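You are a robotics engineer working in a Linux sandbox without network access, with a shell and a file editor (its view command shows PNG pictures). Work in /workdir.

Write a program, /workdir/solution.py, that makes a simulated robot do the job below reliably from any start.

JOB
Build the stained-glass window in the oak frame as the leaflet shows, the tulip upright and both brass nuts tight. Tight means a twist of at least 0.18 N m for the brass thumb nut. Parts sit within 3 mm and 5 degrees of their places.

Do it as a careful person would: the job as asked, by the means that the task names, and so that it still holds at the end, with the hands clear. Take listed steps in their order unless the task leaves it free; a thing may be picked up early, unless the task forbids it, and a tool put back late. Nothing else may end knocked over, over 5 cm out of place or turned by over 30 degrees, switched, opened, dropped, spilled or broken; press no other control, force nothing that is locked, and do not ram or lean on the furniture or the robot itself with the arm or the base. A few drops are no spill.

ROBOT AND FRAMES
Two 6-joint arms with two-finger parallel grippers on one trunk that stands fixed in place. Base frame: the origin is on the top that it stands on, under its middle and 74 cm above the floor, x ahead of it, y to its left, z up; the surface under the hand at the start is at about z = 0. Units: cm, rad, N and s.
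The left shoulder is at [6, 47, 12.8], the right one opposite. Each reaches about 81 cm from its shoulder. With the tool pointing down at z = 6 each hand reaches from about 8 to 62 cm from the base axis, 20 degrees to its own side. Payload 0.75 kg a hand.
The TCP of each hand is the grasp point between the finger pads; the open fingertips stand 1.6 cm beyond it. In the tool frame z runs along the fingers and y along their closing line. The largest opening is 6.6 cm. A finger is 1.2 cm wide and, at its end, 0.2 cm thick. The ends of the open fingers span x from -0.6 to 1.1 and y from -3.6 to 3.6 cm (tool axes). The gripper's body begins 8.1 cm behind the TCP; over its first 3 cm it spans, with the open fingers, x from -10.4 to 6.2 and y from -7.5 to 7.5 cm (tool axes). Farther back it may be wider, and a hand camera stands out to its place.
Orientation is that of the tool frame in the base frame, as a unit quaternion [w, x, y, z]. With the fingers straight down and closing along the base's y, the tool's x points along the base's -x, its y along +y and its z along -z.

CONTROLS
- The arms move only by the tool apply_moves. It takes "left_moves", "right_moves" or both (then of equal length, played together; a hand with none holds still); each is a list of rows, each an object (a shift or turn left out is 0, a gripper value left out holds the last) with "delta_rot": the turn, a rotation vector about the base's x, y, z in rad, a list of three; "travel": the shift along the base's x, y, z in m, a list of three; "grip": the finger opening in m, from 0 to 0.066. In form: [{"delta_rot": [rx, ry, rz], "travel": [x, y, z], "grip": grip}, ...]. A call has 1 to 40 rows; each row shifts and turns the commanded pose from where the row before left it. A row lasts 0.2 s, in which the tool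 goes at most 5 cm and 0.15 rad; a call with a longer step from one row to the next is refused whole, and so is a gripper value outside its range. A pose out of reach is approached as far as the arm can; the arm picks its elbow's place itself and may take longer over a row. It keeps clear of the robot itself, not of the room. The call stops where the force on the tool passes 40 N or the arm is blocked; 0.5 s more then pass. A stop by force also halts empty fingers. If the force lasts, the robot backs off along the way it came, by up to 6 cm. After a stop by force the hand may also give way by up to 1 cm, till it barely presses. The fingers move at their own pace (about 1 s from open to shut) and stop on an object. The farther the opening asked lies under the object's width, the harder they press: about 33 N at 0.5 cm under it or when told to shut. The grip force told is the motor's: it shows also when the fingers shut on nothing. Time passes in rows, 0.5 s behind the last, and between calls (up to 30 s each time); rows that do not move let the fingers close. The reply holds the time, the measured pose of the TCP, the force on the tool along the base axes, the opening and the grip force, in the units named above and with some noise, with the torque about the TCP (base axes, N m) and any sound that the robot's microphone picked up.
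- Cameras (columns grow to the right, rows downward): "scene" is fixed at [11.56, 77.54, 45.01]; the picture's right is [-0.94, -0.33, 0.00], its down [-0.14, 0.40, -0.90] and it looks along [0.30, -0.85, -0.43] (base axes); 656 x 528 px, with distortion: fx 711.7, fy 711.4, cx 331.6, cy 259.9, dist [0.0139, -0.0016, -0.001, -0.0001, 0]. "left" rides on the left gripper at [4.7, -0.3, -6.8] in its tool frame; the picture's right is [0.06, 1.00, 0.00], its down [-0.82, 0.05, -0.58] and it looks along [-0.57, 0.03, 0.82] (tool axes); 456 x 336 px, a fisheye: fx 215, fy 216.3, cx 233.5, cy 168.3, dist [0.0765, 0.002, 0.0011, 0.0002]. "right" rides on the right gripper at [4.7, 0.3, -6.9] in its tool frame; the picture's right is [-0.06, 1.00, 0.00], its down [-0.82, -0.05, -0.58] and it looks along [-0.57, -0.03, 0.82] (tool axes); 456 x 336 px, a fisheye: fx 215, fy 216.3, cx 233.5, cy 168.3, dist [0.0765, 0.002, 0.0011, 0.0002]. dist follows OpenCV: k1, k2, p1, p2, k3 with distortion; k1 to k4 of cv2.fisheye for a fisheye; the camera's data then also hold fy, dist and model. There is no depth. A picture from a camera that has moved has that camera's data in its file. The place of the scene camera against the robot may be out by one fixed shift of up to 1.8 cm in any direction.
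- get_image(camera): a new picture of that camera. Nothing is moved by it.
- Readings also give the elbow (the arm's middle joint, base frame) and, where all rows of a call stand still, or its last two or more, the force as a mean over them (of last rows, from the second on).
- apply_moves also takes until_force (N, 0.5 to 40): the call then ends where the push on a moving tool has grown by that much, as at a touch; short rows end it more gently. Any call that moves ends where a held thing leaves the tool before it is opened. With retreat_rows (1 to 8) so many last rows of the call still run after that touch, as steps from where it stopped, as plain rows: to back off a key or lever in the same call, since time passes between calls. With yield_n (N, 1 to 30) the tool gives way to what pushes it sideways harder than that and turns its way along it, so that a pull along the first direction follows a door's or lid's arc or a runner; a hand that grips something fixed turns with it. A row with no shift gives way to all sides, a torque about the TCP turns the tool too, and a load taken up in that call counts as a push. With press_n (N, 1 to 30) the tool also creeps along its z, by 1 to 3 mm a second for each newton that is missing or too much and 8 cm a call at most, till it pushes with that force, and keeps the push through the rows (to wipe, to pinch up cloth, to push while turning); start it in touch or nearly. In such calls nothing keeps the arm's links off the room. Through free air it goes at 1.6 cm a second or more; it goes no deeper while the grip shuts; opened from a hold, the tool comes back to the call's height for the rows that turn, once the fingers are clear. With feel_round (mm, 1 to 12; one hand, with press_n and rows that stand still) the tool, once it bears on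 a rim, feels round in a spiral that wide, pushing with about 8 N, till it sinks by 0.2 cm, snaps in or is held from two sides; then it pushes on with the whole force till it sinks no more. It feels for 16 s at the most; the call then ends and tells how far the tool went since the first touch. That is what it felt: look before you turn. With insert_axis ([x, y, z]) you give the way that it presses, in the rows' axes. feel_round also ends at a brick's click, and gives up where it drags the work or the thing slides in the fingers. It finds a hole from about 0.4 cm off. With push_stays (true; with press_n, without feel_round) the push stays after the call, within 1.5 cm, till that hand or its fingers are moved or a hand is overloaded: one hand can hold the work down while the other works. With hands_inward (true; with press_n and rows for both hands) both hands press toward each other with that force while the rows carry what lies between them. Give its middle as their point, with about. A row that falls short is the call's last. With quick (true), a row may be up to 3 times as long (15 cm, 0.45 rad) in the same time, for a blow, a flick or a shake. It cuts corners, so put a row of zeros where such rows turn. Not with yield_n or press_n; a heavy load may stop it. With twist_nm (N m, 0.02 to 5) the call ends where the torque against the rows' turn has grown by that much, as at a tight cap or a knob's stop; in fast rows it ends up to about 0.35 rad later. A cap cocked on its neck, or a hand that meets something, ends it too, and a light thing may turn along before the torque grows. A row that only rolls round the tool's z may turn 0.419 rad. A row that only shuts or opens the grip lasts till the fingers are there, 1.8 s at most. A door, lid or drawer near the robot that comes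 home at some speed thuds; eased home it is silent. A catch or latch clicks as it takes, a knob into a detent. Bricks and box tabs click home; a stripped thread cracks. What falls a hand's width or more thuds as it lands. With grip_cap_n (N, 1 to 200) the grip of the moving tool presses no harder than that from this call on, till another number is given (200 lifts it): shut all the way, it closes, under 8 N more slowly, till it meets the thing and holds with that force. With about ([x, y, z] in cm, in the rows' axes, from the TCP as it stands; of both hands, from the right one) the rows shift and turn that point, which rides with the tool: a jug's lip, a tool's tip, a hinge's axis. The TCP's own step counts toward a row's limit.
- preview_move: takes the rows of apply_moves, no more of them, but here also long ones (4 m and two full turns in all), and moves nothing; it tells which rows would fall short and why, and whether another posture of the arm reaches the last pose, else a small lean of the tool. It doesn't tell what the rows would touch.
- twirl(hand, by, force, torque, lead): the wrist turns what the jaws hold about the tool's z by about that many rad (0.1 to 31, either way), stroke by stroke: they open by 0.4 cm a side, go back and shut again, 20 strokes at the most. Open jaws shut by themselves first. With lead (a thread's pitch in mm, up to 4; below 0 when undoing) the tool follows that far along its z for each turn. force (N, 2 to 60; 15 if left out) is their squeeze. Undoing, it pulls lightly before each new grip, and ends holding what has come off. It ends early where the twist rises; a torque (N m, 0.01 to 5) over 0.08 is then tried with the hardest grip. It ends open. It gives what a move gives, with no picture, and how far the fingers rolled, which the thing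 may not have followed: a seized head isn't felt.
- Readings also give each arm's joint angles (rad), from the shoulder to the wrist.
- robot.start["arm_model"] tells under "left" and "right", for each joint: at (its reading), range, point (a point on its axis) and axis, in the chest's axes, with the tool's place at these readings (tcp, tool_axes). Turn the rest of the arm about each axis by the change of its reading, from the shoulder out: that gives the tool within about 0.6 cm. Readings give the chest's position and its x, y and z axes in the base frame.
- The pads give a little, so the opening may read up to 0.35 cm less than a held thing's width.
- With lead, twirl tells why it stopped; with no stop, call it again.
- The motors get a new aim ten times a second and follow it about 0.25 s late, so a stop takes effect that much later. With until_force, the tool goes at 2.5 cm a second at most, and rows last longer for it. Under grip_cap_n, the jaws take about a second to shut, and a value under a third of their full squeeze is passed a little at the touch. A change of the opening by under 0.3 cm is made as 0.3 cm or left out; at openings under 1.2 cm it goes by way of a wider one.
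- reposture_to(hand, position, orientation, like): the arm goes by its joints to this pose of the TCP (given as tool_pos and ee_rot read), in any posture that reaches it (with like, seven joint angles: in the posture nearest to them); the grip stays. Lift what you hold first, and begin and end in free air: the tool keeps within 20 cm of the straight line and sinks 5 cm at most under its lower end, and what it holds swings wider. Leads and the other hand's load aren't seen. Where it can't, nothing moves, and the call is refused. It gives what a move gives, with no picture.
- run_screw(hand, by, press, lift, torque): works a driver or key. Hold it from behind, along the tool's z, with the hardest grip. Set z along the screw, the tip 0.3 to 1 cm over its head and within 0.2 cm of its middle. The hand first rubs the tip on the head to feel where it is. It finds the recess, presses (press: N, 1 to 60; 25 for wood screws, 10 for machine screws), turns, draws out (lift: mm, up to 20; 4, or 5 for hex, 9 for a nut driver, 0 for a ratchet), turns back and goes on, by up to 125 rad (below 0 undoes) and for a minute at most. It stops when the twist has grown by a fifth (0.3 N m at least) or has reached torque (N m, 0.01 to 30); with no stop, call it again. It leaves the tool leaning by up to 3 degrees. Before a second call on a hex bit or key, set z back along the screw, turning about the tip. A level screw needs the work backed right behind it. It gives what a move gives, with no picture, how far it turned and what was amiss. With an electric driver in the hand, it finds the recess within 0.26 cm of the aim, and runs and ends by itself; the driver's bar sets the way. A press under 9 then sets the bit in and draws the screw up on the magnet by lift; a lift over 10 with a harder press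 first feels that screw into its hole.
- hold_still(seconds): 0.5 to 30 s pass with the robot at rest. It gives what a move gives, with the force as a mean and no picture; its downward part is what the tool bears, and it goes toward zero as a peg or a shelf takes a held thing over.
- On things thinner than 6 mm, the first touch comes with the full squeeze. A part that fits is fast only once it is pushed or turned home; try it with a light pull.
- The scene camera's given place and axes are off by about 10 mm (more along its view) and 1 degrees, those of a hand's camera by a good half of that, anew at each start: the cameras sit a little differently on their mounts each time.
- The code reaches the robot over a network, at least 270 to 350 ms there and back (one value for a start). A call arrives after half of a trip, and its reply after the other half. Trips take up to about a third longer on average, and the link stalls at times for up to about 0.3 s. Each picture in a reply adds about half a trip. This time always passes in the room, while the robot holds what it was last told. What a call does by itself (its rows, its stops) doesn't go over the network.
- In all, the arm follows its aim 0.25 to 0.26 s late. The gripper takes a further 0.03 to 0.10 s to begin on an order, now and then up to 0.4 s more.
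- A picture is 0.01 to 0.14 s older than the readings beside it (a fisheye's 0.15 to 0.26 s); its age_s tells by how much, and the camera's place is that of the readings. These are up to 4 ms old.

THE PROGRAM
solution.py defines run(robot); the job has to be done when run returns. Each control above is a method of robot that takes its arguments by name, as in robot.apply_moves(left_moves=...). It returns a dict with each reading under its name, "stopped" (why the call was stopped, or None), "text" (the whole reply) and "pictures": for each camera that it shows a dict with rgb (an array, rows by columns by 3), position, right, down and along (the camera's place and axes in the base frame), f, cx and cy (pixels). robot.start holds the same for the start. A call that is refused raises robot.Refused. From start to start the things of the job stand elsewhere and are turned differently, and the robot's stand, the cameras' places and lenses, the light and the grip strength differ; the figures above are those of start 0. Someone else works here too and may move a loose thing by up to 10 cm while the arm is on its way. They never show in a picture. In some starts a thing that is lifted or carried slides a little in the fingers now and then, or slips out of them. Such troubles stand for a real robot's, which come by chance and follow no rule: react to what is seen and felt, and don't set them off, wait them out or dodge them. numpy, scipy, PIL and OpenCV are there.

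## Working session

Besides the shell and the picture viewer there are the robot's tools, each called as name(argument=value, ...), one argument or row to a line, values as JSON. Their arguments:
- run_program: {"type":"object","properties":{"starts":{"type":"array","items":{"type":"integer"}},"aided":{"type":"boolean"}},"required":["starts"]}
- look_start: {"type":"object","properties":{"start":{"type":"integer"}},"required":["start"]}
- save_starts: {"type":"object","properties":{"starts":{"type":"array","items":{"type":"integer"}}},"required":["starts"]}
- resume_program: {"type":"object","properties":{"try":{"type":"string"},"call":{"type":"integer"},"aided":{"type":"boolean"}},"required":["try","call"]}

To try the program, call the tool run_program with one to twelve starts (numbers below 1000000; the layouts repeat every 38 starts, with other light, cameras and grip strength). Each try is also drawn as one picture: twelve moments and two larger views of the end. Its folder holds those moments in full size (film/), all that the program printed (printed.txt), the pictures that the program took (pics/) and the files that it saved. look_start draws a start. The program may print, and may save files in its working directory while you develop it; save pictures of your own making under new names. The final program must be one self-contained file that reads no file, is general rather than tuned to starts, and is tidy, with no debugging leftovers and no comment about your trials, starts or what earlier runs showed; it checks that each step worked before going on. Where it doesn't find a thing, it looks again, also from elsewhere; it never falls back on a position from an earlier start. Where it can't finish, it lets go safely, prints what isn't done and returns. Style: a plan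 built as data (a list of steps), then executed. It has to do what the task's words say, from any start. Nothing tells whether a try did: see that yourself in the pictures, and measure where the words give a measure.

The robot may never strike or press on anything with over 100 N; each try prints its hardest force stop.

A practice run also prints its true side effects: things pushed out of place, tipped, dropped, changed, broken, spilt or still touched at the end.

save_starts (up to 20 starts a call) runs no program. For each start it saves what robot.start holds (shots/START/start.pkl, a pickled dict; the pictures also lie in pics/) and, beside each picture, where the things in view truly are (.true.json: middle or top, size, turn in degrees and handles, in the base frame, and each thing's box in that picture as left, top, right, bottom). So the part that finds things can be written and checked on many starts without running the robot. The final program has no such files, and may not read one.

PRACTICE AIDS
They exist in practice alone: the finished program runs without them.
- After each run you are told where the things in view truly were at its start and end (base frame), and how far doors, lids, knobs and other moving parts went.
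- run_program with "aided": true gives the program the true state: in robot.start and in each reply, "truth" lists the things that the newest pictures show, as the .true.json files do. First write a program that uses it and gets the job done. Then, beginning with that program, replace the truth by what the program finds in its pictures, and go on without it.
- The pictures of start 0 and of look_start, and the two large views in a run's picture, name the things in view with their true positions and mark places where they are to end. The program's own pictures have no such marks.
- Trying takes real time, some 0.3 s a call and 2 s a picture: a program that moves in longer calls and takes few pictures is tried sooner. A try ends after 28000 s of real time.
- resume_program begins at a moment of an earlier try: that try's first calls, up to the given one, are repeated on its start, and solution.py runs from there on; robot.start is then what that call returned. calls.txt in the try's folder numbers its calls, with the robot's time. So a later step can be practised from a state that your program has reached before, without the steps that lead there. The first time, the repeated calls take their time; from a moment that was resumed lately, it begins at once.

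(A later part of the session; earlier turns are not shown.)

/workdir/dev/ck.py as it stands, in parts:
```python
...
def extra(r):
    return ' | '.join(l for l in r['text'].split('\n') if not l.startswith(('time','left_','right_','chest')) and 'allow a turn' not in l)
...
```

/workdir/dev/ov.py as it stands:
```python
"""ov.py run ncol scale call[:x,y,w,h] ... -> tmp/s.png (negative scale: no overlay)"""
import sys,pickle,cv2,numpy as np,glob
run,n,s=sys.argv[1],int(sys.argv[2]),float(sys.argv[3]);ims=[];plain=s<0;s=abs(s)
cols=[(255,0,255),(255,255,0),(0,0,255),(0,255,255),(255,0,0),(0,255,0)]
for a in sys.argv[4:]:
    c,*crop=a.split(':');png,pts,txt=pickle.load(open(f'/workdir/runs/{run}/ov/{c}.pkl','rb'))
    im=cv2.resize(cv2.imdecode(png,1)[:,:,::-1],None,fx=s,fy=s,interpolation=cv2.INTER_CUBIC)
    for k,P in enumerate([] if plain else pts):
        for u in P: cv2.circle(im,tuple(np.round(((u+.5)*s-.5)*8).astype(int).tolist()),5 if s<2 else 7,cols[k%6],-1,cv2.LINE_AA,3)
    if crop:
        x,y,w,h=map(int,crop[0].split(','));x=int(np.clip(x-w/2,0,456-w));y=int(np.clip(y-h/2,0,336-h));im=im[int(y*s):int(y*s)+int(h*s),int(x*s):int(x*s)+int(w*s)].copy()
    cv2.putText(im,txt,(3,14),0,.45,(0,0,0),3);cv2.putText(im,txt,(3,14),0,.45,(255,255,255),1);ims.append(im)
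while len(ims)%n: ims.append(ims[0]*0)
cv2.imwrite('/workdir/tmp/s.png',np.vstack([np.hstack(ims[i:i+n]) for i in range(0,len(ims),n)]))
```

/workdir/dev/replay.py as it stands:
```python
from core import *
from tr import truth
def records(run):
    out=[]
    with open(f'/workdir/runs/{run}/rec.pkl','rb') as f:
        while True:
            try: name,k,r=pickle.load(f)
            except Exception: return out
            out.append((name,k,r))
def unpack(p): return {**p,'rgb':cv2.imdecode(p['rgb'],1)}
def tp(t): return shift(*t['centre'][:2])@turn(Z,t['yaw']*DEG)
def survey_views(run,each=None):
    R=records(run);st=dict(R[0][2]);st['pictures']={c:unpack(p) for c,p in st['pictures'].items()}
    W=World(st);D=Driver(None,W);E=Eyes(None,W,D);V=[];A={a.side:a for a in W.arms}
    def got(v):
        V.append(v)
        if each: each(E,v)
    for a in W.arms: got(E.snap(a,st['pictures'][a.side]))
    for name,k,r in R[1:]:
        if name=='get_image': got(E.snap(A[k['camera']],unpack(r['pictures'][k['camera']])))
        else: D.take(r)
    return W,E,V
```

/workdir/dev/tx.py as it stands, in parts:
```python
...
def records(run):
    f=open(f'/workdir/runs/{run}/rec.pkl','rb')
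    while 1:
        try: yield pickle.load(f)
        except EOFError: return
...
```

View /workdir/tmp/s.png

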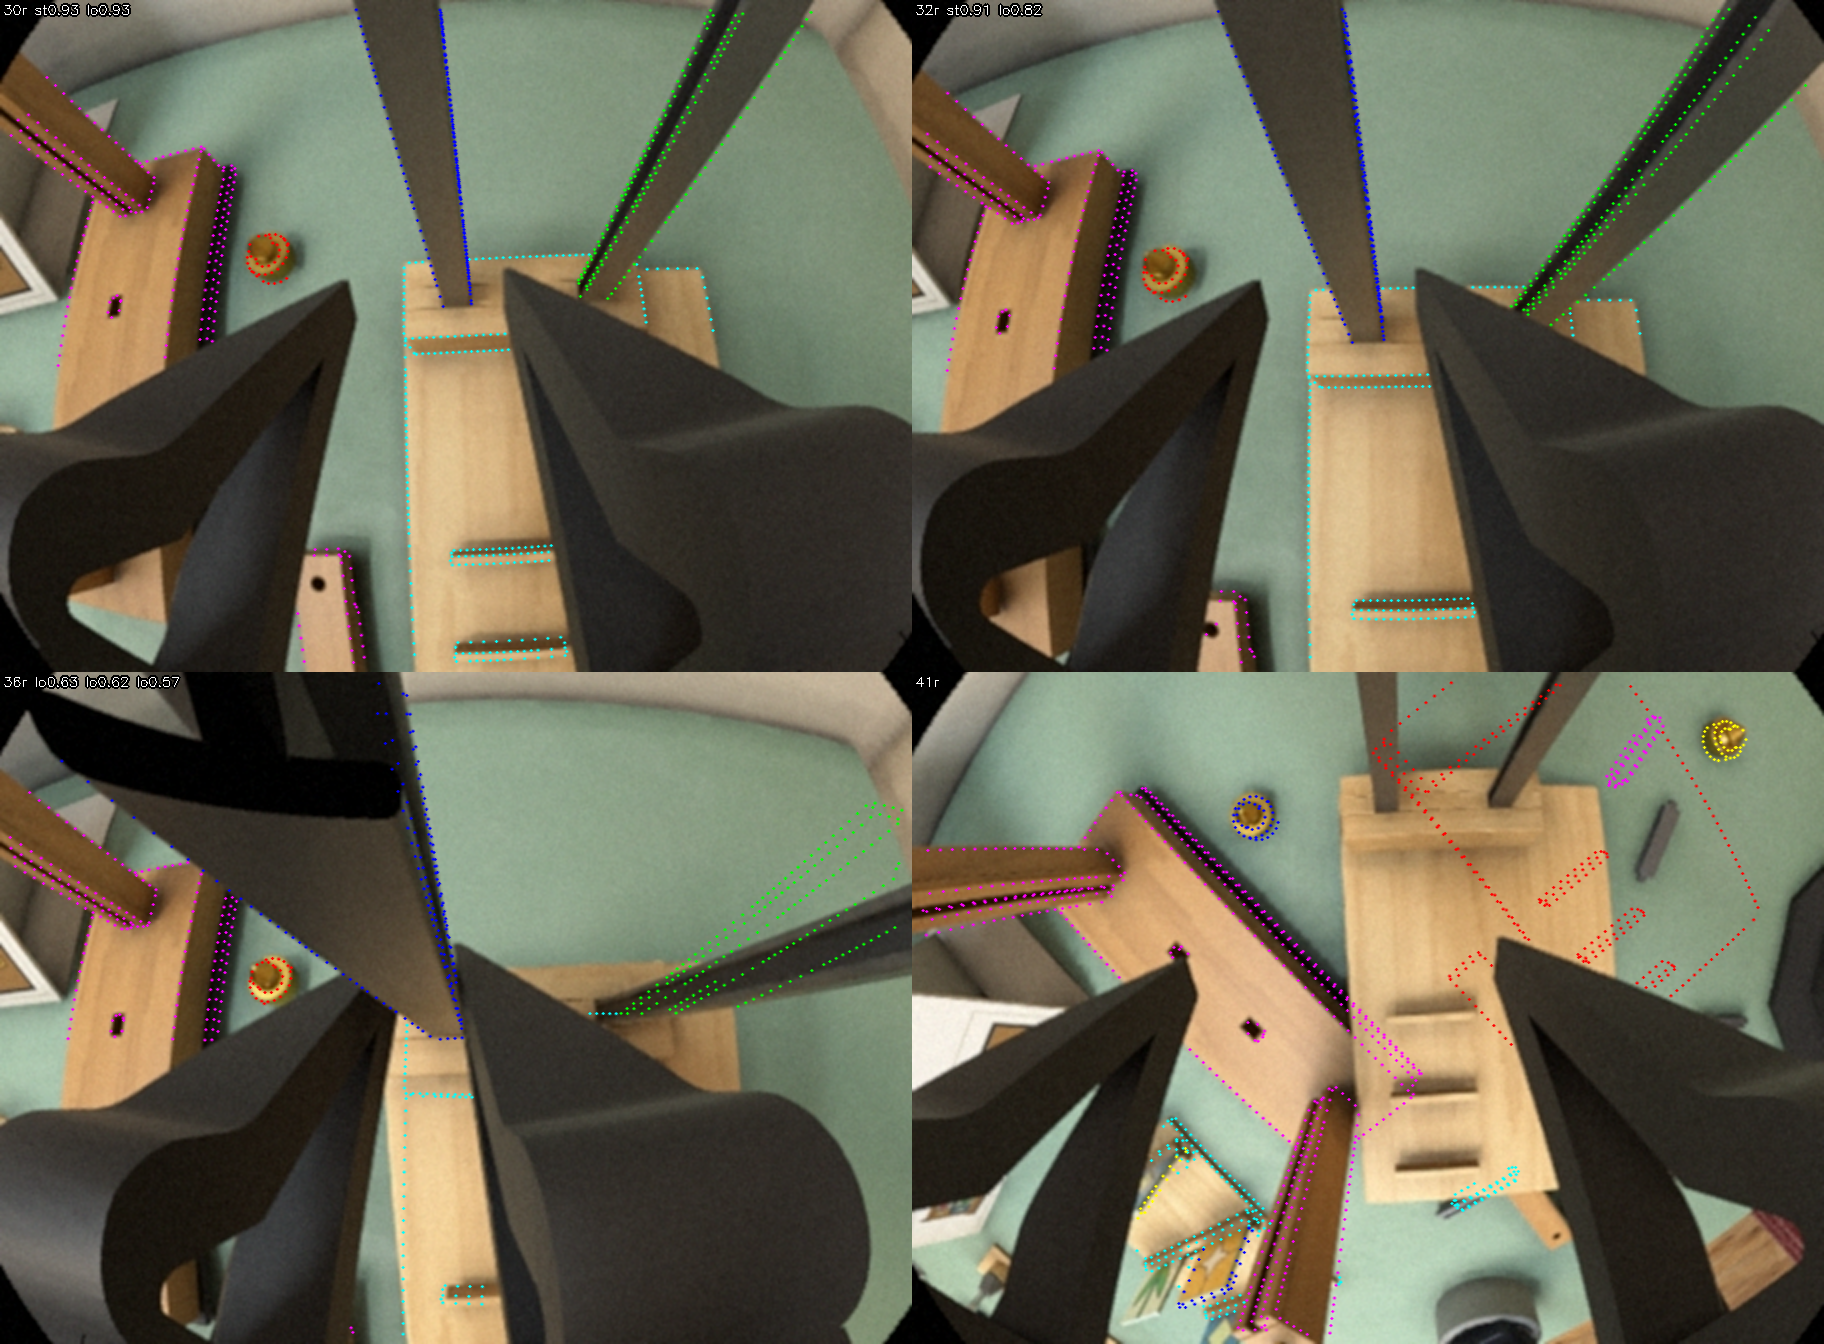

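```bash
cd /workdir && grep -vE "^  pic|^   try|^CK|held-err|  see |^    at|  aim|  hold" runs/026_start671/log.txt | cut -c1-200 | sed -n '/STEP 12/,$p' | awk 'NR<12 || /STEP|TROUB|reach|located|stud/ || (NR>62 && NR<130)' | head -120 | tail -75; grep -E "pic 11(4[0-9]|5[0-9])" runs/026_start671/log.txt
```

```text
  stroke 1065 right lean 50 h 0.21 turned 50.2 False asked 50.0 [2.34, 32.7, 2.34, ''] [(21.0, -101.0), (20.7, -109.0)]
    TRUTH 1066 long lead strip [45.5 -7.1 10. ] 14.0 0
    TRUTH 1066 short lead strip [54.8 -4.8 11.3] 14.0 0
  stroke 1070 right lean 50 h 0.19 turned 50.29 False asked 50.0 [2.37, 32.9, 2.3, ''] [(20.9, 123.0), (20.7, -109.0)]
  stroke 1074 right lean 50 h 0.18 turned 50.42 False asked 50.0 [2.37, 33.5, 2.34, ''] [(20.9, 123.0), (20.7, -109.0)]
  stroke 1078 right lean 50 h 0.17 turned 50.41 False asked 50.0 [2.37, 33.2, 2.3, ''] [(20.9, 123.0), (20.7, -109.0)]
    TRUTH 1079 short lead strip [42.4 -7.8 11.3] -167.0 0
    TRUTH 1079 blue pane [54.9 -4.8  7.2] -167.0 0
    TRUTH 1079 leaf pane [48.7 -6.3  7.2] 13.0 0
    TRUTH 1079 amber pane [54.9 -4.8 15.4] 14.0 0
  stroke 1083 right lean 50 h 0.15 turned 50.86 False asked 50.0 [2.3, 32.8, 2.3, ''] [(20.9, -14.0), (20.7, -110.0)]
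  stroke 1087 right lean 51 h 0.14 turned 50.77 False asked 50.0 [2.37, 33.1, 2.3, ''] [(20.9, -14.0), (20.7, -110.0)]
  stroke 1091 right lean 51 h 0.12 turned 50.63 False asked 50.0 [2.34, 33.2, 2.3, ''] [(20.9, -14.0), (20.7, -110.0)]
    TRUTH 1092 oak frame [48.7 -6.4 11. ] -167.0 0
    TRUTH 1092 long lead strip [51.8 -5.7 10. ] 13.0 0
    TRUTH 1092 short lead strip [48.7 -6.4 11.3] -167.0 0
    TRUTH 1092 blue pane [42.5 -7.9  7.2] 13.0 0
    TRUTH 1092 amber pane [42.4 -7.8 15.4] 13.0 0
  stroke 1096 right lean 50 h 0.11 turned 50.89 False asked 50.0 [2.37, 32.5, 2.34, ''] [(20.9, -150.0), (20.7, -110.0)]
  stroke 1100 right lean 50 h 0.1 turned 50.49 False asked 50.0 [2.4, 32.8, 2.34, ''] [(20.9, -150.0), (20.7, -110.0)]
  stroke 1104 right lean 50 h 0.08 turned 50.95 False asked 50.0 [2.34, 33.1, 2.3, ''] [(20.9, -150.0), (20.7, -110.0)]
    TRUTH 1105 tulip pane [48.7 -6.5 15.4] -167.0 0
    TRUTH 1105 top rail [48.8 -6.4 19.8] -167.0 0
  stroke 1109 right lean 50 h 0.07 turned 51.04 False asked 50.0 [2.3, 33.4, 2.3, ''] [(20.8, 44.0), (20.7, -110.0)]
  stroke 1113 right lean 50 h 0.05 turned 51.12 False asked 50.0 [2.34, 32.7, 2.3, ''] [(20.8, 44.0), (20.7, -110.0)]
  stroke 1117 right lean 50 h 0.04 turned 50.71 False asked 50.0 [2.37, 33.1, 2.3, ''] [(20.8, 44.0), (20.7, -110.0)]
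    TRUTH 1118 short lead strip [54.9 -5.1 11.3] 13.0 0
    TRUTH 1118 blue pane [55.  -5.1  7.2] -168.0 0
  stroke 1122 right lean 50 h 0.03 turned 50.91 False asked 50.0 [2.3, 33.1, 2.3, ''] [(20.8, -105.0), (20.7, -110.0)]
  stroke 1126 right lean 50 h 0.01 turned 50.97 False asked 50.0 [2.34, 33.2, 2.3, ''] [(20.8, -105.0), (20.7, -110.0)]
  stroke 1130 right lean 51 h 0 turned 51.05 False asked 50.0 [2.3, 32.9, 2.3, ''] [(20.8, -105.0), (20.7, -110.0)]
    TRUTH 1131 amber pane [55.1 -5.1 15.4] 13.0 0
  stroke 1135 right lean 51 h 0 turned 51.08 False asked 50.0 [2.27, 32.7, 2.24, ''] [(20.7, 81.0), (20.7, -111.0)]
  stroke 1139 right lean 50 h 0 turned 50.42 False asked 50.0 [2.27, 33.3, 2.18, ''] [(20.7, 81.0), (20.7, -111.0)]
  stroke 1143 right lean 51 h 0 turned 51.93 False asked 50.0 [2.21, 33.3, 0.9, ''] [(20.7, 81.0), (20.7, -111.0)]
    TRUTH 1144 oak frame [48.9 -7.4 11. ] -172.0 0
    TRUTH 1144 long lead strip [45.7 -7.9 10. ] 9.0 0
    TRUTH 1144 long lead strip [52.1 -6.9 10. ] 9.0 0
    TRUTH 1144 short lead strip [55.2 -6.4 11.3] 9.0 0
    TRUTH 1144 short lead strip [42.5 -8.3 11.3] -172.0 0
    TRUTH 1144 short lead strip [48.9 -7.4 11.3] -172.0 0
    TRUTH 1144 blue pane [55.2 -6.4  7.2] -172.0 0
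    TRUTH 1144 leaf pane [48.9 -7.4  7.2] 8.0 0
    TRUTH 1144 blue pane [42.6 -8.3  7.2] 8.0 0
    TRUTH 1144 amber pane [42.6 -8.3 15.4] 9.0 0
    TRUTH 1144 tulip pane [48.9 -7.4 15.4] -171.0 0
    TRUTH 1144 amber pane [55.3 -6.4 15.4] 9.0 0
    TRUTH 1144 top rail [49.  -7.3 19.7] -171.0 0
TROUBLE 1148 the fingers missed the nut
  reach 1148 brass nut [58.7  -3.17 22.18] right w 2.56 open 4.2 cost 0.0 askew [0. 0. 0.] misses 0
TROUBLE 1152 the brass nut is not seen where it was
  reach 1152 brass nut [58.7  -3.17 22.18] right w 2.56 open 4.2 cost 0.0 askew [0. 0. 0.] misses 0
TROUBLE 1156 the brass nut is not seen where it was
  reach 1156 brass nut [58.69 -3.17 22.18] right w 2.56 open 4.2 cost 0.0 askew [0. 0. 0.] misses 0
TROUBLE 1160 the brass nut is not seen where it was
  reach 1160 brass nut [58.69 -3.17 22.18] right w 2.56 open 4.2 cost 0.0 askew [0. 0. 0.] misses 0
TROUBLE 1164 the brass nut is not seen where it was
  reach 1164 brass nut [58.69 -3.17 22.18] right w 2.56 open 4.2 cost 0.0 askew [0. 0. 0.] misses 0
TROUBLE 1168 the brass nut is not seen where it was
  reach 1168 brass nut [58.69 -3.17 22.18] right w 2.56 open 4.2 cost 0.0 askew [0. 0. 0.] misses 0
TROUBLE 1172 the brass nut is not seen where it was
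  reach 1172 brass nut [58.69 -3.17 22.18] right w 2.56 open 4.2 cost 0.0 askew [0. 0. 0.] misses 0
TROUBLE 1176 the brass nut is not seen where it was
  reach 1176 brass nut [58.69 -3.17 22.18] right w 2.56 open 4.2 cost 0.0 askew [0. 0. 0.] misses 0
TROUBLE 1180 the brass nut is not seen where it was
  reach 1180 brass nut [58.69 -3.17 22.18] right w 2.56 open 4.2 cost 0.0 askew [0. 0. 0.] misses 0
TROUBLE 1184 the brass nut is not seen where it was
  reach 1184 brass nut [58.69 -3.17 22.18] right w 2.56 open 4.2 cost 0.0 askew [0. 0. 0.] misses 0
TROUBLE 1188 the brass nut is not seen where it was
  reach 1188 brass nut [58.69 -3.17 22.18] right w 2.56 open 4.2 cost 0.0 askew [0. 0. 0.] misses 0
TROUBLE 1192 the brass nut is not seen where it was
  reach 1192 brass nut [58.69 -3.17 22.18] right w 2.56 open 4.2 cost 0.0 askew [0. 0. 0.] misses 0
TROUBLE 1196 the brass nut is not seen where it was
  reach 1196 brass nut [58.69 -3.17 22.18] right w 2.56 open 4.2 cost 0.0 askew [0. 0. 0.] misses 0
TROUBLE 1200 the brass nut is not seen where it was
  pic 1144 r  oa0.00 oa0.00 lo0.00 lo0.00 to0.04
  pic 1151 r  oa0.26 oa0.32 br0.11
  pic 1155 r  oa0.24 oa0.33 br0.13
  pic 1159 r  oa0.26 oa0.32 br0.10
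```

```bash
cd /workdir && grep -vE "^  pic|^   try|^CK|  see |^    at|  aim" runs/026_start674/log.txt | cut -c1-200 | sed -n '/STEP 4/,$p' | head -30;  grep -B3 -A3 "TRUTH.*strip board" runs/025_start616/log.txt runs/026_start680/log.txt | grep -vE "  pic|   try|CK|  see " | cut -c1-200 | head -30
```

```text
STEP 4 blue pane
  reach 433 blue pane [14.43 23.9   4.6 ] left w 0.4 open 2.4 cost 9.25 askew [0. 0. 0.] misses 0
  shut 442 0.29 lean 10 [-0.05  0.    0.    0.    0.1   0.  ]
TROUBLE 444 the blue pane has slipped out of the fingers
 SEARCH 444 blue pane [14.47 23.84  4.6 ]
    TRUTH 447 blue pane [ 9.6 32.3  3. ] 32.0 90
TROUBLE 500 the blue pane is nowhere to be seen
 SEARCH 500 blue pane [14.32 23.92  4.6 ]
TROUBLE 556 the blue pane is nowhere to be seen
 SEARCH 556 blue pane [14.36 23.94  4.6 ]
TROUBLE 612 the blue pane is nowhere to be seen
 SEARCH 612 blue pane [14.37 23.89  4.6 ]
TROUBLE 669 the blue pane is nowhere to be seen
 SEARCH 669 blue pane [14.38 23.88  4.6 ]
TROUBLE 726 the blue pane is nowhere to be seen
 SEARCH 726 blue pane [14.35 23.95  4.6 ]
TROUBLE 783 the blue pane is nowhere to be seen
 SEARCH 783 blue pane [14.39 23.9   4.6 ]
TROUBLE 841 the blue pane is nowhere to be seen
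 SEARCH 841 blue pane [14.37 23.88  4.6 ]
TROUBLE 897 the blue pane is nowhere to be seen
 SEARCH 897 blue pane [14.34 23.96  4.6 ]
TROUBLE 953 the blue pane is nowhere to be seen
 SEARCH 953 blue pane [14.4  23.88  4.59]
TROUBLE 1009 the blue pane is nowhere to be seen
 SEARCH 1009 blue pane [14.38 23.92  4.59]
TROUBLE 1066 the blue pane is nowhere to be seen
 SEARCH 1066 blue pane [14.39 23.95  4.6 ]
TROUBLE 1122 the blue pane is nowhere to be seen
 SEARCH 1122 blue pane [14.39 23.87  4.6 ]
runs/025_start616/log.txt-  shut 256 0.78 lean 10 [ 0.02  0.    0.07  0.   -0.21 -0.  ]
runs/025_start616/log.txt-    held-err 258 [ 0.45  0.27 -0.08] tilt 2 3
runs/025_start616/log.txt:    TRUTH 258 strip board [ 33.2 -24.6   1.9] -96.0 0
runs/025_start616/log.txt-  hold 258 0.78 [ 0.15  0.01 -0.01  0.85 -0.87  0.6 ]
--
runs/026_start680/log.txt-  shut 722 2.72 lean 50 [-0.   -0.17 -0.07  0.1   0.   -0.  ]
runs/026_start680/log.txt-    held-err 724 [ 0.1  -0.05  0.08] tilt 0 0
runs/026_start680/log.txt:    TRUTH 724 strip board [ 35.  -26.4   4.4] -91.0 3
runs/026_start680/log.txt-  hold 724 2.72 [ 0.16 -0.   -0.08 -0.   -0.1   0.  ]
--
runs/026_start680/log.txt:    TRUTH 738 strip board [ 35.6 -22.4   3.8] -70.0 14
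```

```bash
cd /workdir && grep -E "pic (9[0-9][0-9]|10[0-9][0-9]|11[0-4][0-9]) " runs/026_start671/log.txt | tail -24; grep -E "TRUTH.*oak" runs/026_start671/log.txt; cd dev;  python3 ov.py 026_start671 2 2 1105 1118 1131 1144
```

```text
  pic 919 r  br0.54 br0.54 br0.56
  pic 920 l  oa0.82 lo0.78 lo0.96 to0.60 br0.96
  pic 926 r  br0.53 br0.53 br0.53
  pic 927 l  oa0.79 lo0.78 lo0.98 to0.66 br0.87
  pic 930 l 
  pic 931 r  oa0.00 lo0.00 lo0.00 to0.87 br0.77
  pic 936 r  oa0.84 br0.57
  pic 938 r  oa0.81 br0.61
  pic 949 r  oa0.00 lo0.00 lo0.00 to0.78
  pic 962 r  oa0.00 lo0.00 lo0.00 to0.77
  pic 975 r  oa0.00 lo0.00 lo0.00 to0.60
  pic 988 r  oa0.00 lo0.00 lo0.00 to0.58
  pic 1001 r  oa0.00 lo0.00 lo0.00 to0.59
  pic 1014 r  oa0.00 lo0.00 lo0.00 to0.58
  pic 1027 r  oa0.00 lo0.00 lo0.00 to0.66
  pic 1040 r  oa0.00 lo0.00 lo0.00 to0.59
  pic 1053 r  oa0.00 lo0.00 lo0.00 to0.43
  pic 1066 r  oa0.00 lo0.00 lo0.00 to0.44
  pic 1079 r  oa0.00 lo0.00 lo0.00 to0.39
  pic 1092 r  oa0.00 lo0.00 lo0.00 to0.04
  pic 1105 r  oa0.00 lo0.00 lo0.00 to0.04
  pic 1118 r  oa0.00 lo0.00 lo0.00 to0.03
  pic 1131 r  oa0.00 lo0.00 lo0.00 to0.03
  pic 1144 r  oa0.00 oa0.00 lo0.00 lo0.00 to0.04
    TRUTH 47 oak frame [48.5 -6.  11. ] -164.0 0
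    TRUTH 1014 oak frame [48.6 -6.1 11. ] -166.0 0
    TRUTH 1092 oak frame [48.7 -6.4 11. ] -167.0 0
    TRUTH 1144 oak frame [48.9 -7.4 11. ] -172.0 0
```

View /workdir/tmp/s.png

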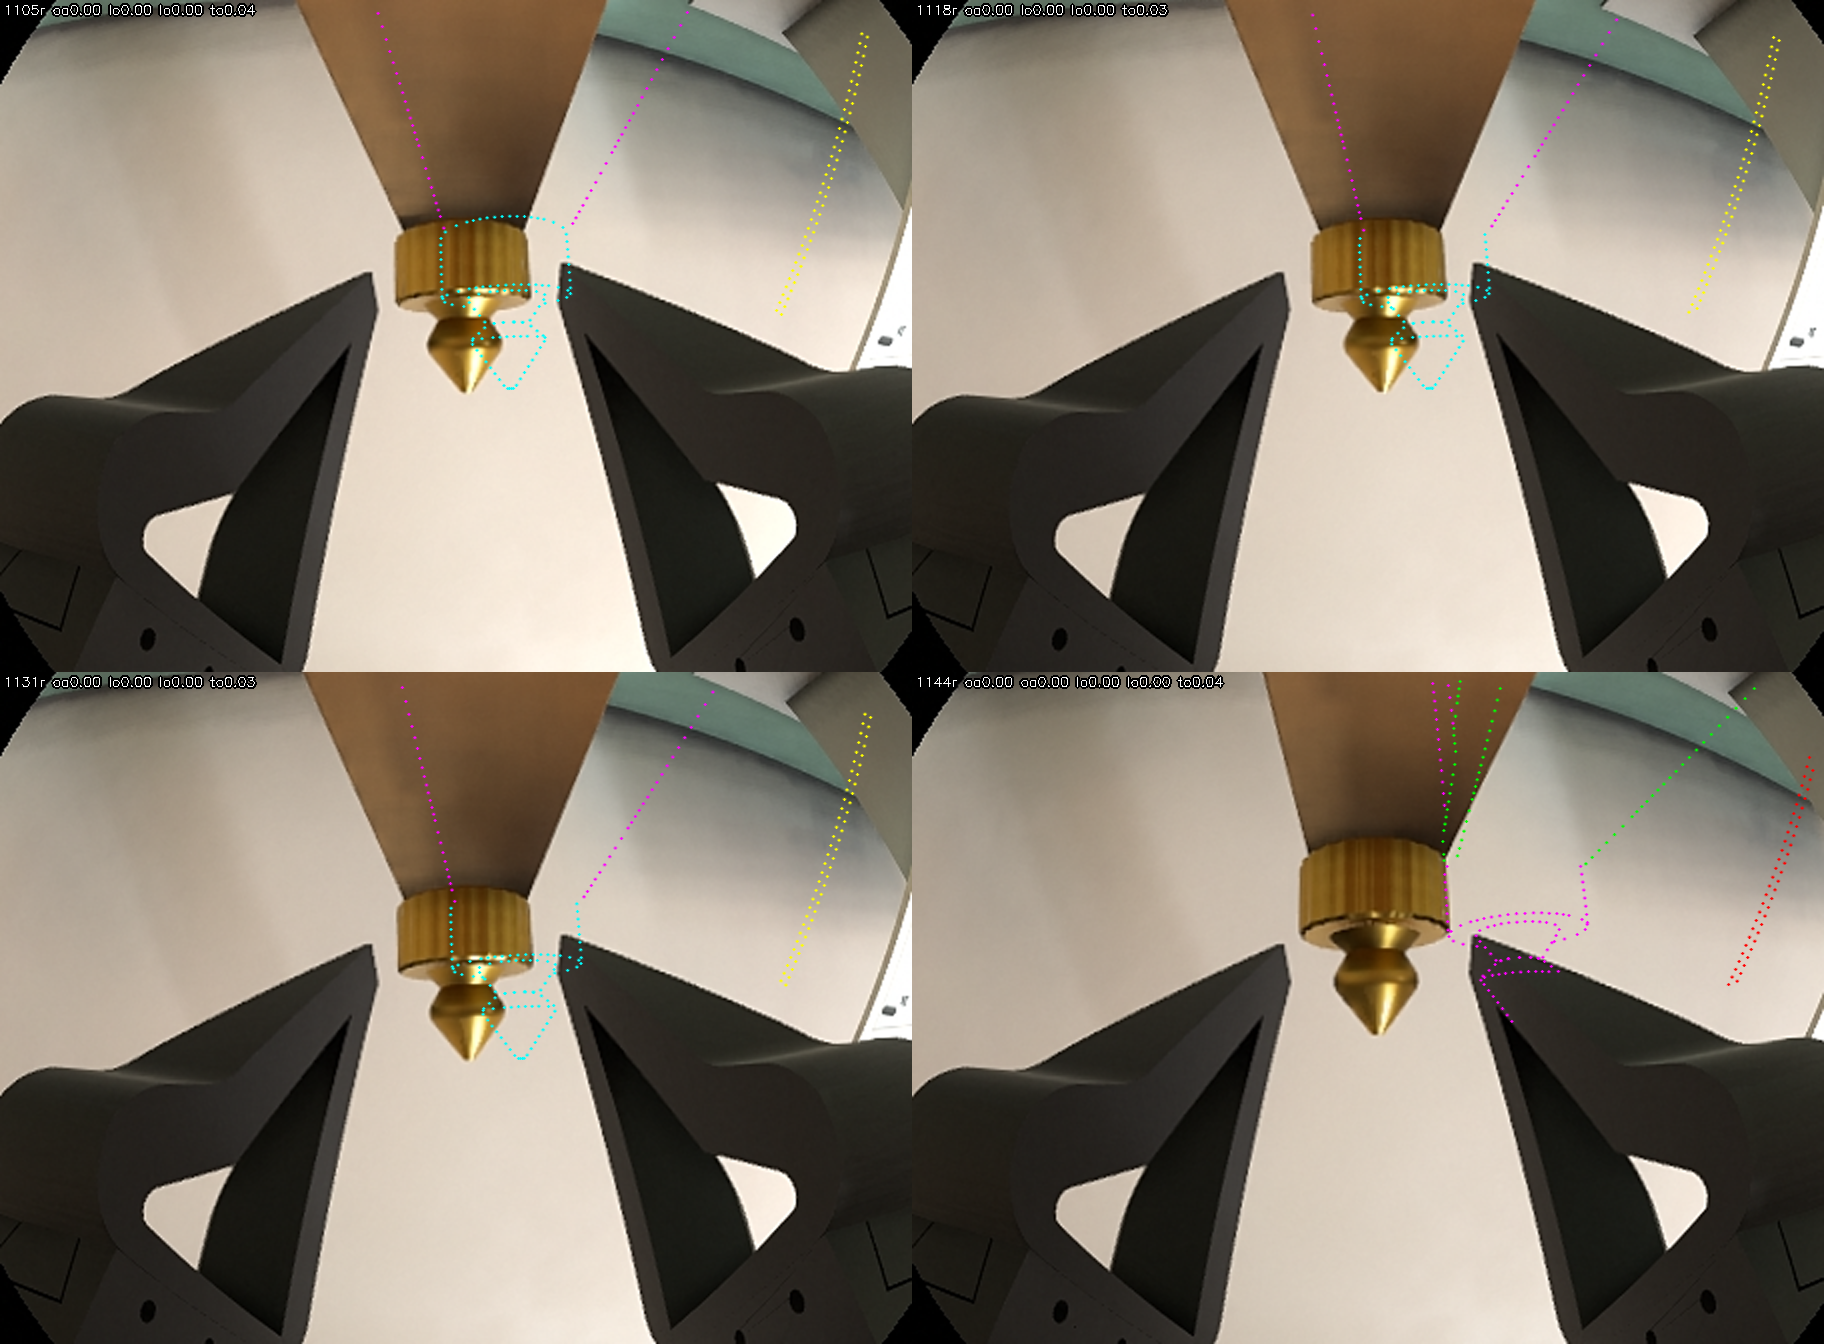

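```bash
cd /workdir/dev; ls ../runs/026_start674/ov | sort -n | awk -F. '$1>436 && $1<480' | tr '\n' ' '; python3 ov.py 026_start674 3 1 440 447 449 451 453 457; python3 - <<'E'
from ins import *
R=records('026_start674')
for i in range(441,447):
    n,k,r=R[i]
    if n!='get_image': print(i,n,r['left_tool_pos'],r['left_grip_width'],r['left_ft_force'],extra(r)[:200])
for run,c in (('026_start674',36),('026_start650',89),('026_start662',35),('026_start680',723)):
  R=records(run)
  for i in range(c-1,c+3):
    n,k,r=R[i]
    if n!='get_image': print(run,i,n,r['right_tool_pos'],r['right_grip_width'],r['right_ft_force'],extra(r)[:200])
E
```

```text
438.pkl 440.pkl 447.pkl 449.pkl 451.pkl 453.pkl 455.pkl 457.pkl 459.pkl 461.pkl 463.pkl 466.pkl 468.pkl 470.pkl 472.pkl 474.pkl 476.pkl 479.pkl 441 apply_moves [13.99, 24.01, 8.47] 2.38 [1.4, -0.5, 3.3] 
442 apply_moves [13.91, 23.99, 8.47] 0.29 [0.8, -0.5, 5.9] 
443 apply_moves [13.89, 24.08, 12.06] 0.0 [-0.6, 0.4, 0.9] stopped in row 8 (left hand): the held thing left the tool; the commanded pose is now the measured one
444 hold_still [13.89, 24.07, 12.06] 0.0 [0.5, 0.3, -0.5] 
445 apply_moves [13.89, 24.07, 12.06] 6.6 [0.5, 0.1, -0.5] 
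446 apply_moves [25.63, 28.37, 14.06] 6.6 [5.7, -0.8, -0.2] 
026_start674 35 apply_moves [39.62, -27.89, 19.09] 1.15 [0.8, 1.1, 6.6] 
026_start674 36 apply_moves [39.63, -27.91, 23.44] 0.0 [2.9, 0.6, 1.1] stopped in row 8 (right hand): the held thing left the tool; the commanded pose is now the measured one
026_start674 37 hold_still [39.63, -27.91, 23.43] 0.0 [1.5, 0.9, 1.5] 
026_start674 38 apply_moves [39.61, -27.91, 23.43] 6.6 [0.4, -0.3, 0.2] 
026_start650 88 apply_moves [38.06, -33.72, 18.88] 0.81 [3.7, 2.4, 0.8] 
026_start650 89 apply_moves [38.01, -33.76, 22.96] 0.0 [-0.7, 0.0, -0.1] stopped in row 6 (right hand): the held thing left the tool; the commanded pose is now the measured one
026_start650 90 hold_still [38.01, -33.76, 22.96] 0.0 [0.5, 0.4, 0.4] 
026_start650 91 apply_moves [38.01, -33.76, 22.95] 6.54 [2.5, 0.6, 1.5] 
026_start662 34 apply_moves [40.61, -26.11, 10.85] 1.15 [-4.8, -3.4, 0.5] 
026_start662 35 apply_moves [40.33, -26.28, 14.55] 1.18 [2.0, 0.2, -9.5] 
026_start662 37 apply_moves [36.83, -18.73, 18.95] 0.0 [-0.4, -1.7, -1.3] stopped in row 26 (right hand): the held thing left the tool; the commanded pose is now the measured one
026_start680 722 apply_moves [35.19, -22.35, 2.98] 2.72 [-2.5, -1.6, 3.4] 
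026_start680 723 apply_moves [35.27, -22.41, 5.67] 2.72 [2.3, -0.1, -6.5] 
026_start680 725 apply_moves [35.25, 6.91, 27.83] 0.0 [-6.3, -8.5, -3.3] heard: thud, thud
```

View /workdir/tmp/s.png

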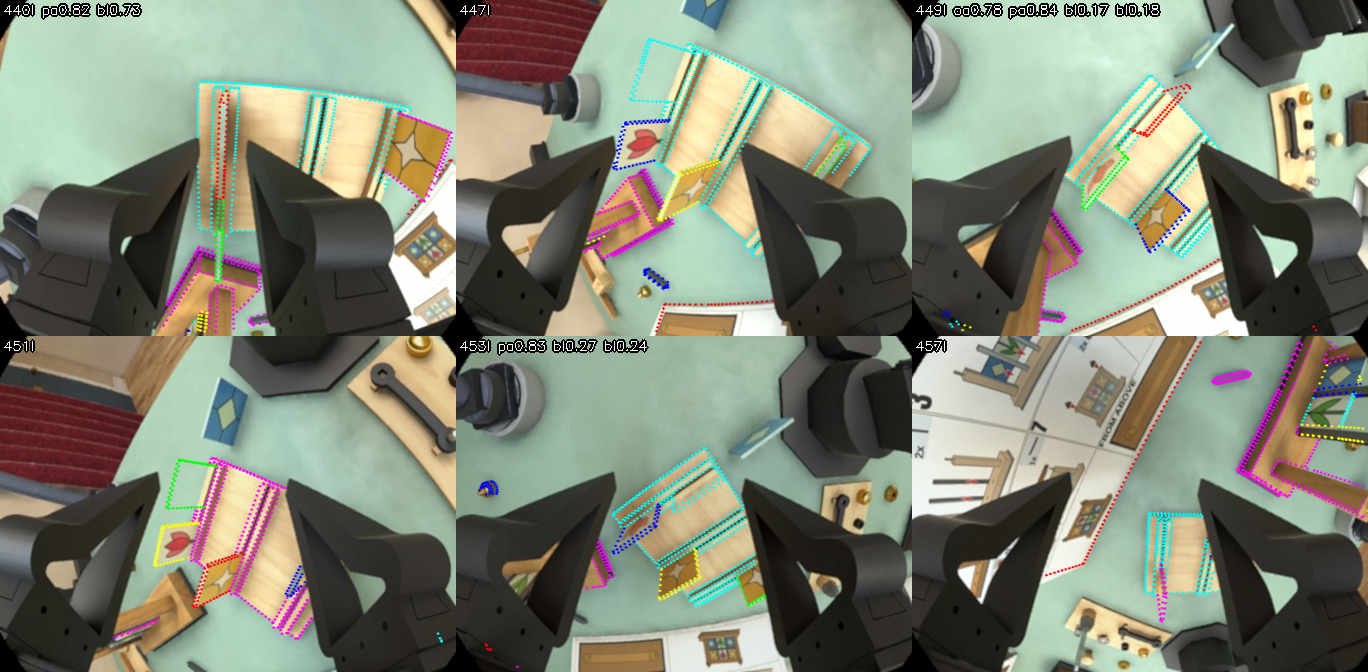

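```bash
cd /workdir && grep -vE "^   try|^CK|^    at|  aim" runs/026_start667/log.txt | cut -c1-150 | sed -n '/STEP 1 /,/STEP 2/p' | grep -vE "held-err" | head -90
```

```text
STEP 1 long strip
  pic 87 r  oa0.77 lo0.91 lo0.91 lo0.91
  reach 88 long strip [ 55.25 -30.17  10.  ] right w 1.2 open 3.2 cost 1.22 askew [0. 0. 0.] misses 0
  pic 93 r  st0.95 lo0.95
  pic 95 r  st0.97 lo0.94
  shut 97 1.17 lean 60 [ 0.   -0.17 -0.08 -0.23 -0.   -0.  ]
  hold 99 1.17 [ 0.1  -0.   -0.03  0.06  0.44 -0.13]
  pic 99 r  lo0.86
 over 101 release 0.0 lean 60 frame-err [0.17 0.18]
  see 102 left True 15.43 [-0.08  0.75  0.65]
  hold 103 1.17 [ 0.07 -0.   -0.02  0.14  0.74 -0.11]
  pic 103 r  lo0.71 lo0.72 lo0.74
  pic 104 l  oa0.68 oa0.71 lo0.56 lo0.83
  hold 106 1.17 [ 0.07 -0.01  0.04 -0.68  0.25 -0.51]
  pic 106 r  lo0.72
  pic 107 l  oa0.64 oa0.73 lo0.52 lo0.89
  see 125 left True 16.0 [0.62 0.65 0.43]
  hold 126 1.17 [-0.09 -0.02  0.07 -1.34  5.19 -0.48]
  pic 126 r  lo0.57 lo0.79
  pic 127 l  oa0.71 oa0.74 lo0.55 lo0.62 lo0.62 lo0.62
  hold 129 1.17 [-0.22 -0.01  0.06 -1.01  5.64 -0.28]
  pic 129 r  lo0.81
  pic 130 l  oa0.75 lo0.55 lo0.60 lo0.62 lo0.62
  see 153 left True 16.18 [-0.07  0.46  0.89]
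  hold 154 1.17 [-0.27 -0.02  0.13 -1.16 11.58  0.12]
  pic 154 r  lo0.59 lo0.74
  pic 155 l  oa0.84 lo0.65 lo0.77
TROUBLE 156 the long strip has slid in the fingers
 over 158 release 0.0 lean 71 frame-err [0.12 0.12]
  see 159 left True 16.27 [0.04 0.79 0.61]
  hold 160 1.17 [-0.25 -0.02  0.13 -1.99 11.52 -0.28]
  pic 160 r  lo0.80
  pic 161 l  oa0.71 oa0.71 lo0.71 lo0.93
  hold 163 1.17 [-0.22 -0.02  0.13 -1.82 11.43 -0.14]
  pic 163 r  lo0.78
  pic 164 l  oa0.70 oa0.74 lo0.71 lo0.93
  see 183 left True 25.97 [0.87 0.43 0.23]
  hold 184 1.17 [-0.41 -0.02  0.21 -1.58 16.28  0.08]
  pic 184 r  lo0.52 lo0.76
  pic 185 l  oa0.65 oa0.67 lo0.69 lo0.48 lo0.48 lo0.48
  hold 187 1.17 [-0.39 -0.02  0.21 -1.51 16.23  0.09]
  pic 187 r  lo0.82
  pic 188 l  oa0.62 oa0.63 lo0.69 lo0.49 lo0.50 lo0.49
  see 211 left True 19.9 [0.79 0.58 0.21]
  hold 212 1.17 [-0.29 -0.02  0.31 -1.39 17.85  0.08]
  pic 212 r  lo0.73
  pic 213 l  oa0.68 oa0.70 lo0.46 lo0.56 lo0.56 lo0.56
  hold 215 1.17 [-0.35 -0.02  0.26 -1.39 18.49  0.  ]
  pic 215 r  lo0.81
  pic 216 l  oa0.67 oa0.68 lo0.34 lo0.58 lo0.58 lo0.58
  see 236 left True 19.83 [0.02 0.61 0.8 ]
  hold 237 1.17 [-0.17 -0.02  0.33 -1.31 21.11  0.21]
  pic 237 r  lo0.71 lo0.77 lo0.79
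  pic 238 l  oa0.76 lo0.71 lo0.86
TROUBLE 239 the long strip has slid in the fingers
 over 241 release 0.0 lean 82 frame-err [0.09 0.14]
  see 242 left True 14.99 [0.39 0.54 0.74]
  hold 243 1.17 [-0.37 -0.02  0.31 -1.08 21.96  0.18]
  pic 243 r  lo0.68 lo0.70 lo0.72
  pic 244 l  oa0.75 lo0.63 lo0.68 lo0.67 lo0.68
  hold 246 1.17 [-0.36 -0.01  0.26 -0.77 22.04  0.22]
  pic 246 r  lo0.74
  pic 247 l  oa0.75 lo0.62 lo0.67 lo0.65 lo0.66
  see 262 left True 17.3 [-0.29  0.84  0.46]
  hold 263 1.17 [-0.42 -0.01  0.33 -0.62 25.95 -0.  ]
  pic 263 r  lo0.54 lo0.76
  pic 264 l  oa0.57 oa0.61 lo0.71 lo0.84
  hold 266 1.17 [-0.38 -0.01  0.26 -0.71 26.35  0.02]
  pic 266 r  lo0.68 lo0.71 lo0.71
  pic 267 l  oa0.58 oa0.62 lo0.71 lo0.77
  see 287 left True 20.56 [0.75 0.62 0.22]
  hold 288 1.17 [-0.32 -0.01  0.3  -0.85 28.02  0.01]
  pic 288 r  lo0.83
  pic 289 l  oa0.70 oa0.73 lo0.48 lo0.64 lo0.64 lo0.64
  hold 291 1.17 [-0.47 -0.01  0.36 -1.02 28.27  0.02]
  pic 291 r  lo0.85
  pic 292 l  oa0.69 oa0.68 lo0.52 lo0.63 lo0.64 lo0.63
  see 309 left True 24.45 [0.36 0.37 0.86]
  hold 310 1.17 [-0.46 -0.01  0.38 -0.98 28.81  0.04]
  pic 310 r  lo0.72 lo0.73 lo0.75
  pic 311 l  oa0.80 lo0.49 lo0.41 lo0.52 lo0.51
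  hold 313 1.17 [-0.47 -0.01  0.35 -0.93 28.48 -0.02]
  pic 313 r  lo0.74
  pic 314 l  oa0.79 lo0.49 lo0.43 lo0.53 lo0.54
  see 333 left True 16.67 [-0.32  0.89  0.33]
  hold 334 1.17 [-0.5  -0.01  0.46 -0.79 37.92 -0.18]
  pic 334 r  lo0.61 lo0.73
  pic 335 l  oa0.69 oa0.67 lo0.79 lo0.88
TROUBLE 336 the long strip has slid in the fingers
 over 339 release 0.0 lean 81 frame-err [0.09 0.13]
```

```bash
cd /workdir && grep -vE "^   try|^CK|^    at|  aim" runs/026_start680/log.txt | cut -c1-150 | sed -n '/STEP 1 /,/STEP 2/p' | head -75
```

```text
STEP 1 long strip
  pic 54 r  oa0.86 lo0.93 lo0.87
  reach 55 long strip [ 44.73 -21.39  10.  ] right w 1.2 open 3.2 cost 11.64 askew [0. 0. 0.] misses 0
  pic 60 r  st0.96 lo0.94
  pic 62 r  st0.94 lo0.97
  shut 64 1.16 lean 50 [ 0.   -0.24 -0.17 -0.36 -0.   -0.  ]
    held-err 66 [ 0.07 -0.23  0.01] tilt 0 0
  hold 66 1.16 [ 0.17  0.02  0.03  0.37  0.76 -0.41]
 HANDOVER 66
  pic 66 r  lo0.87
    held-err 69 [ 0.4  -0.28  0.11] tilt 118 62
  hold 69 1.16 [ 0.1   0.01  0.01  0.29  1.71 -0.3 ]
  reach 69 long strip [37.59 -8.14 38.61] left w 1.2 open 3.2 cost 8.68 askew [0. 0. 0.] misses 0
  pic 69 r  lo0.82
    held-err 73 [ 0.59 -0.46  0.11] tilt 118 61
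  pic 73 l  lo0.87
    held-err 75 [ 0.56 -0.26  0.2 ] tilt 118 61
  pic 75 l  lo0.83
  shut 77 1.16 lean 103 [ 0.   -0.22  0.   -0.06  0.    0.  ]
    held-err 80 [ 0.51 -0.26  0.23] tilt 118 62
  hold 80 1.16 [-0.13  0.01  0.14  0.08  1.48 -0.06]
  pic 80 l  lo0.85
 over 83 release 0.0 lean 51 frame-err [ 0.39 -0.1 ]
  see 85 right True 19.57 [-0.67 -0.7   0.25]
    held-err 86 [ 0.54 -0.11  0.25] tilt 178 1
  hold 86 1.16 [   1.22    0.01    1.17  114.18   -0.02 -137.85]
  pic 86 l  lo0.85
    held-err 87 [ 0.49 -0.11  0.35] tilt 178 1
  pic 87 r  oa0.64 oa0.63 lo0.68 lo0.36 lo0.39 lo0.39
  see 88 right True 20.13 [-0.54 -0.34  0.77]
    held-err 89 [ 0.7  -0.04  0.27] tilt 178 1
  hold 89 1.16 [   1.24    0.01    1.15  114.69   -0.07 -137.36]
  pic 89 l  lo0.88
    held-err 90 [ 0.66 -0.04  0.27] tilt 178 2
   SLIDE 4.5
  pic 90 r  oa0.78 lo0.57 lo0.49 lo0.55 lo0.57 lo0.53
    held-err 92 [ 0.43 -0.17  0.07] tilt 179 0
  hold 92 1.16 [   1.47   -0.      1.11  114.69   -0.54 -137.37]
  pic 92 l  lo0.89
    held-err 93 [ 0.43 -0.17  0.07] tilt 179 0
   SLIDE 5.0
  pic 93 r  oa0.79 lo0.57 lo0.54 lo0.56 lo0.54 lo0.61
  see 111 right True 35.18 [-0.91  0.29  0.28]
    TRUTH 112 oak frame [35.  -1.4 11. ] -91.0 0
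    held-err 112 [ 0.4  -0.14  3.03] tilt 177 1
   SLIDE -1.0
  hold 112 1.16 [  -1.43   -0.02   -1.35  114.39   -0.49 -137.3 ]
  pic 112 l  lo0.85 lo0.85
    held-err 113 [ 0.42 -0.16  2.02] tilt 177 1
   SLIDE -2.0
  pic 113 r  oa0.59 oa0.60 lo0.62 lo0.46 lo0.36 lo0.00 lo0.57
TROUBLE 114 the long strip has slid in the fingers
 over 116 release 0.0 lean 51 frame-err [ 0.6  -0.31]
  see 117 right True 19.89 [-0.71 -0.39  0.58]
    held-err 118 [ 0.69 -0.26 -0.03] tilt 179 0
  hold 118 1.16 [   0.19    0.01   -0.07 -113.58    0.44  138.39]
  pic 118 l  lo0.88
    held-err 119 [ 0.7  -0.24 -0.03] tilt 179 1
  pic 119 r  oa0.69 oa0.69 lo0.50 lo0.54 lo0.28 lo0.28
    held-err 121 [ 0.53 -0.3  -0.04] tilt 180 0
  hold 121 1.16 [   0.19    0.     -0.15 -113.19    0.24  138.6 ]
  pic 121 l  lo0.89
    held-err 122 [ 0.53 -0.3  -0.03] tilt 180 0
  pic 122 r  oa0.67 oa0.67 lo0.51 lo0.53 lo0.27 lo0.26
    held-err 126 [ 0.59 -0.26 -0.02] tilt 180 0
  hold 126 1.16 [   0.19    0.     -0.15 -113.26    0.49  138.55]
  pic 126 l  lo0.88
    held-err 127 [ 0.6  -0.26 -0.02] tilt 180 0
   SLIDE -1.5
  pic 127 r  oa0.69 oa0.69 lo0.51 lo0.49 lo0.23 lo0.22 lo0.50
TROUBLE 128 the long strip has slid in the fingers
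 over 130 release 0.0 lean 51 frame-err [ 0.56 -0.27]
  see 131 right True 19.32 [-0.49 -0.73  0.47]
    held-err 132 [ 0.61 -0.27 -1.33] tilt 180 0
  hold 132 1.16 [   1.25   -0.      0.71 -113.44    0.66  138.44]
```

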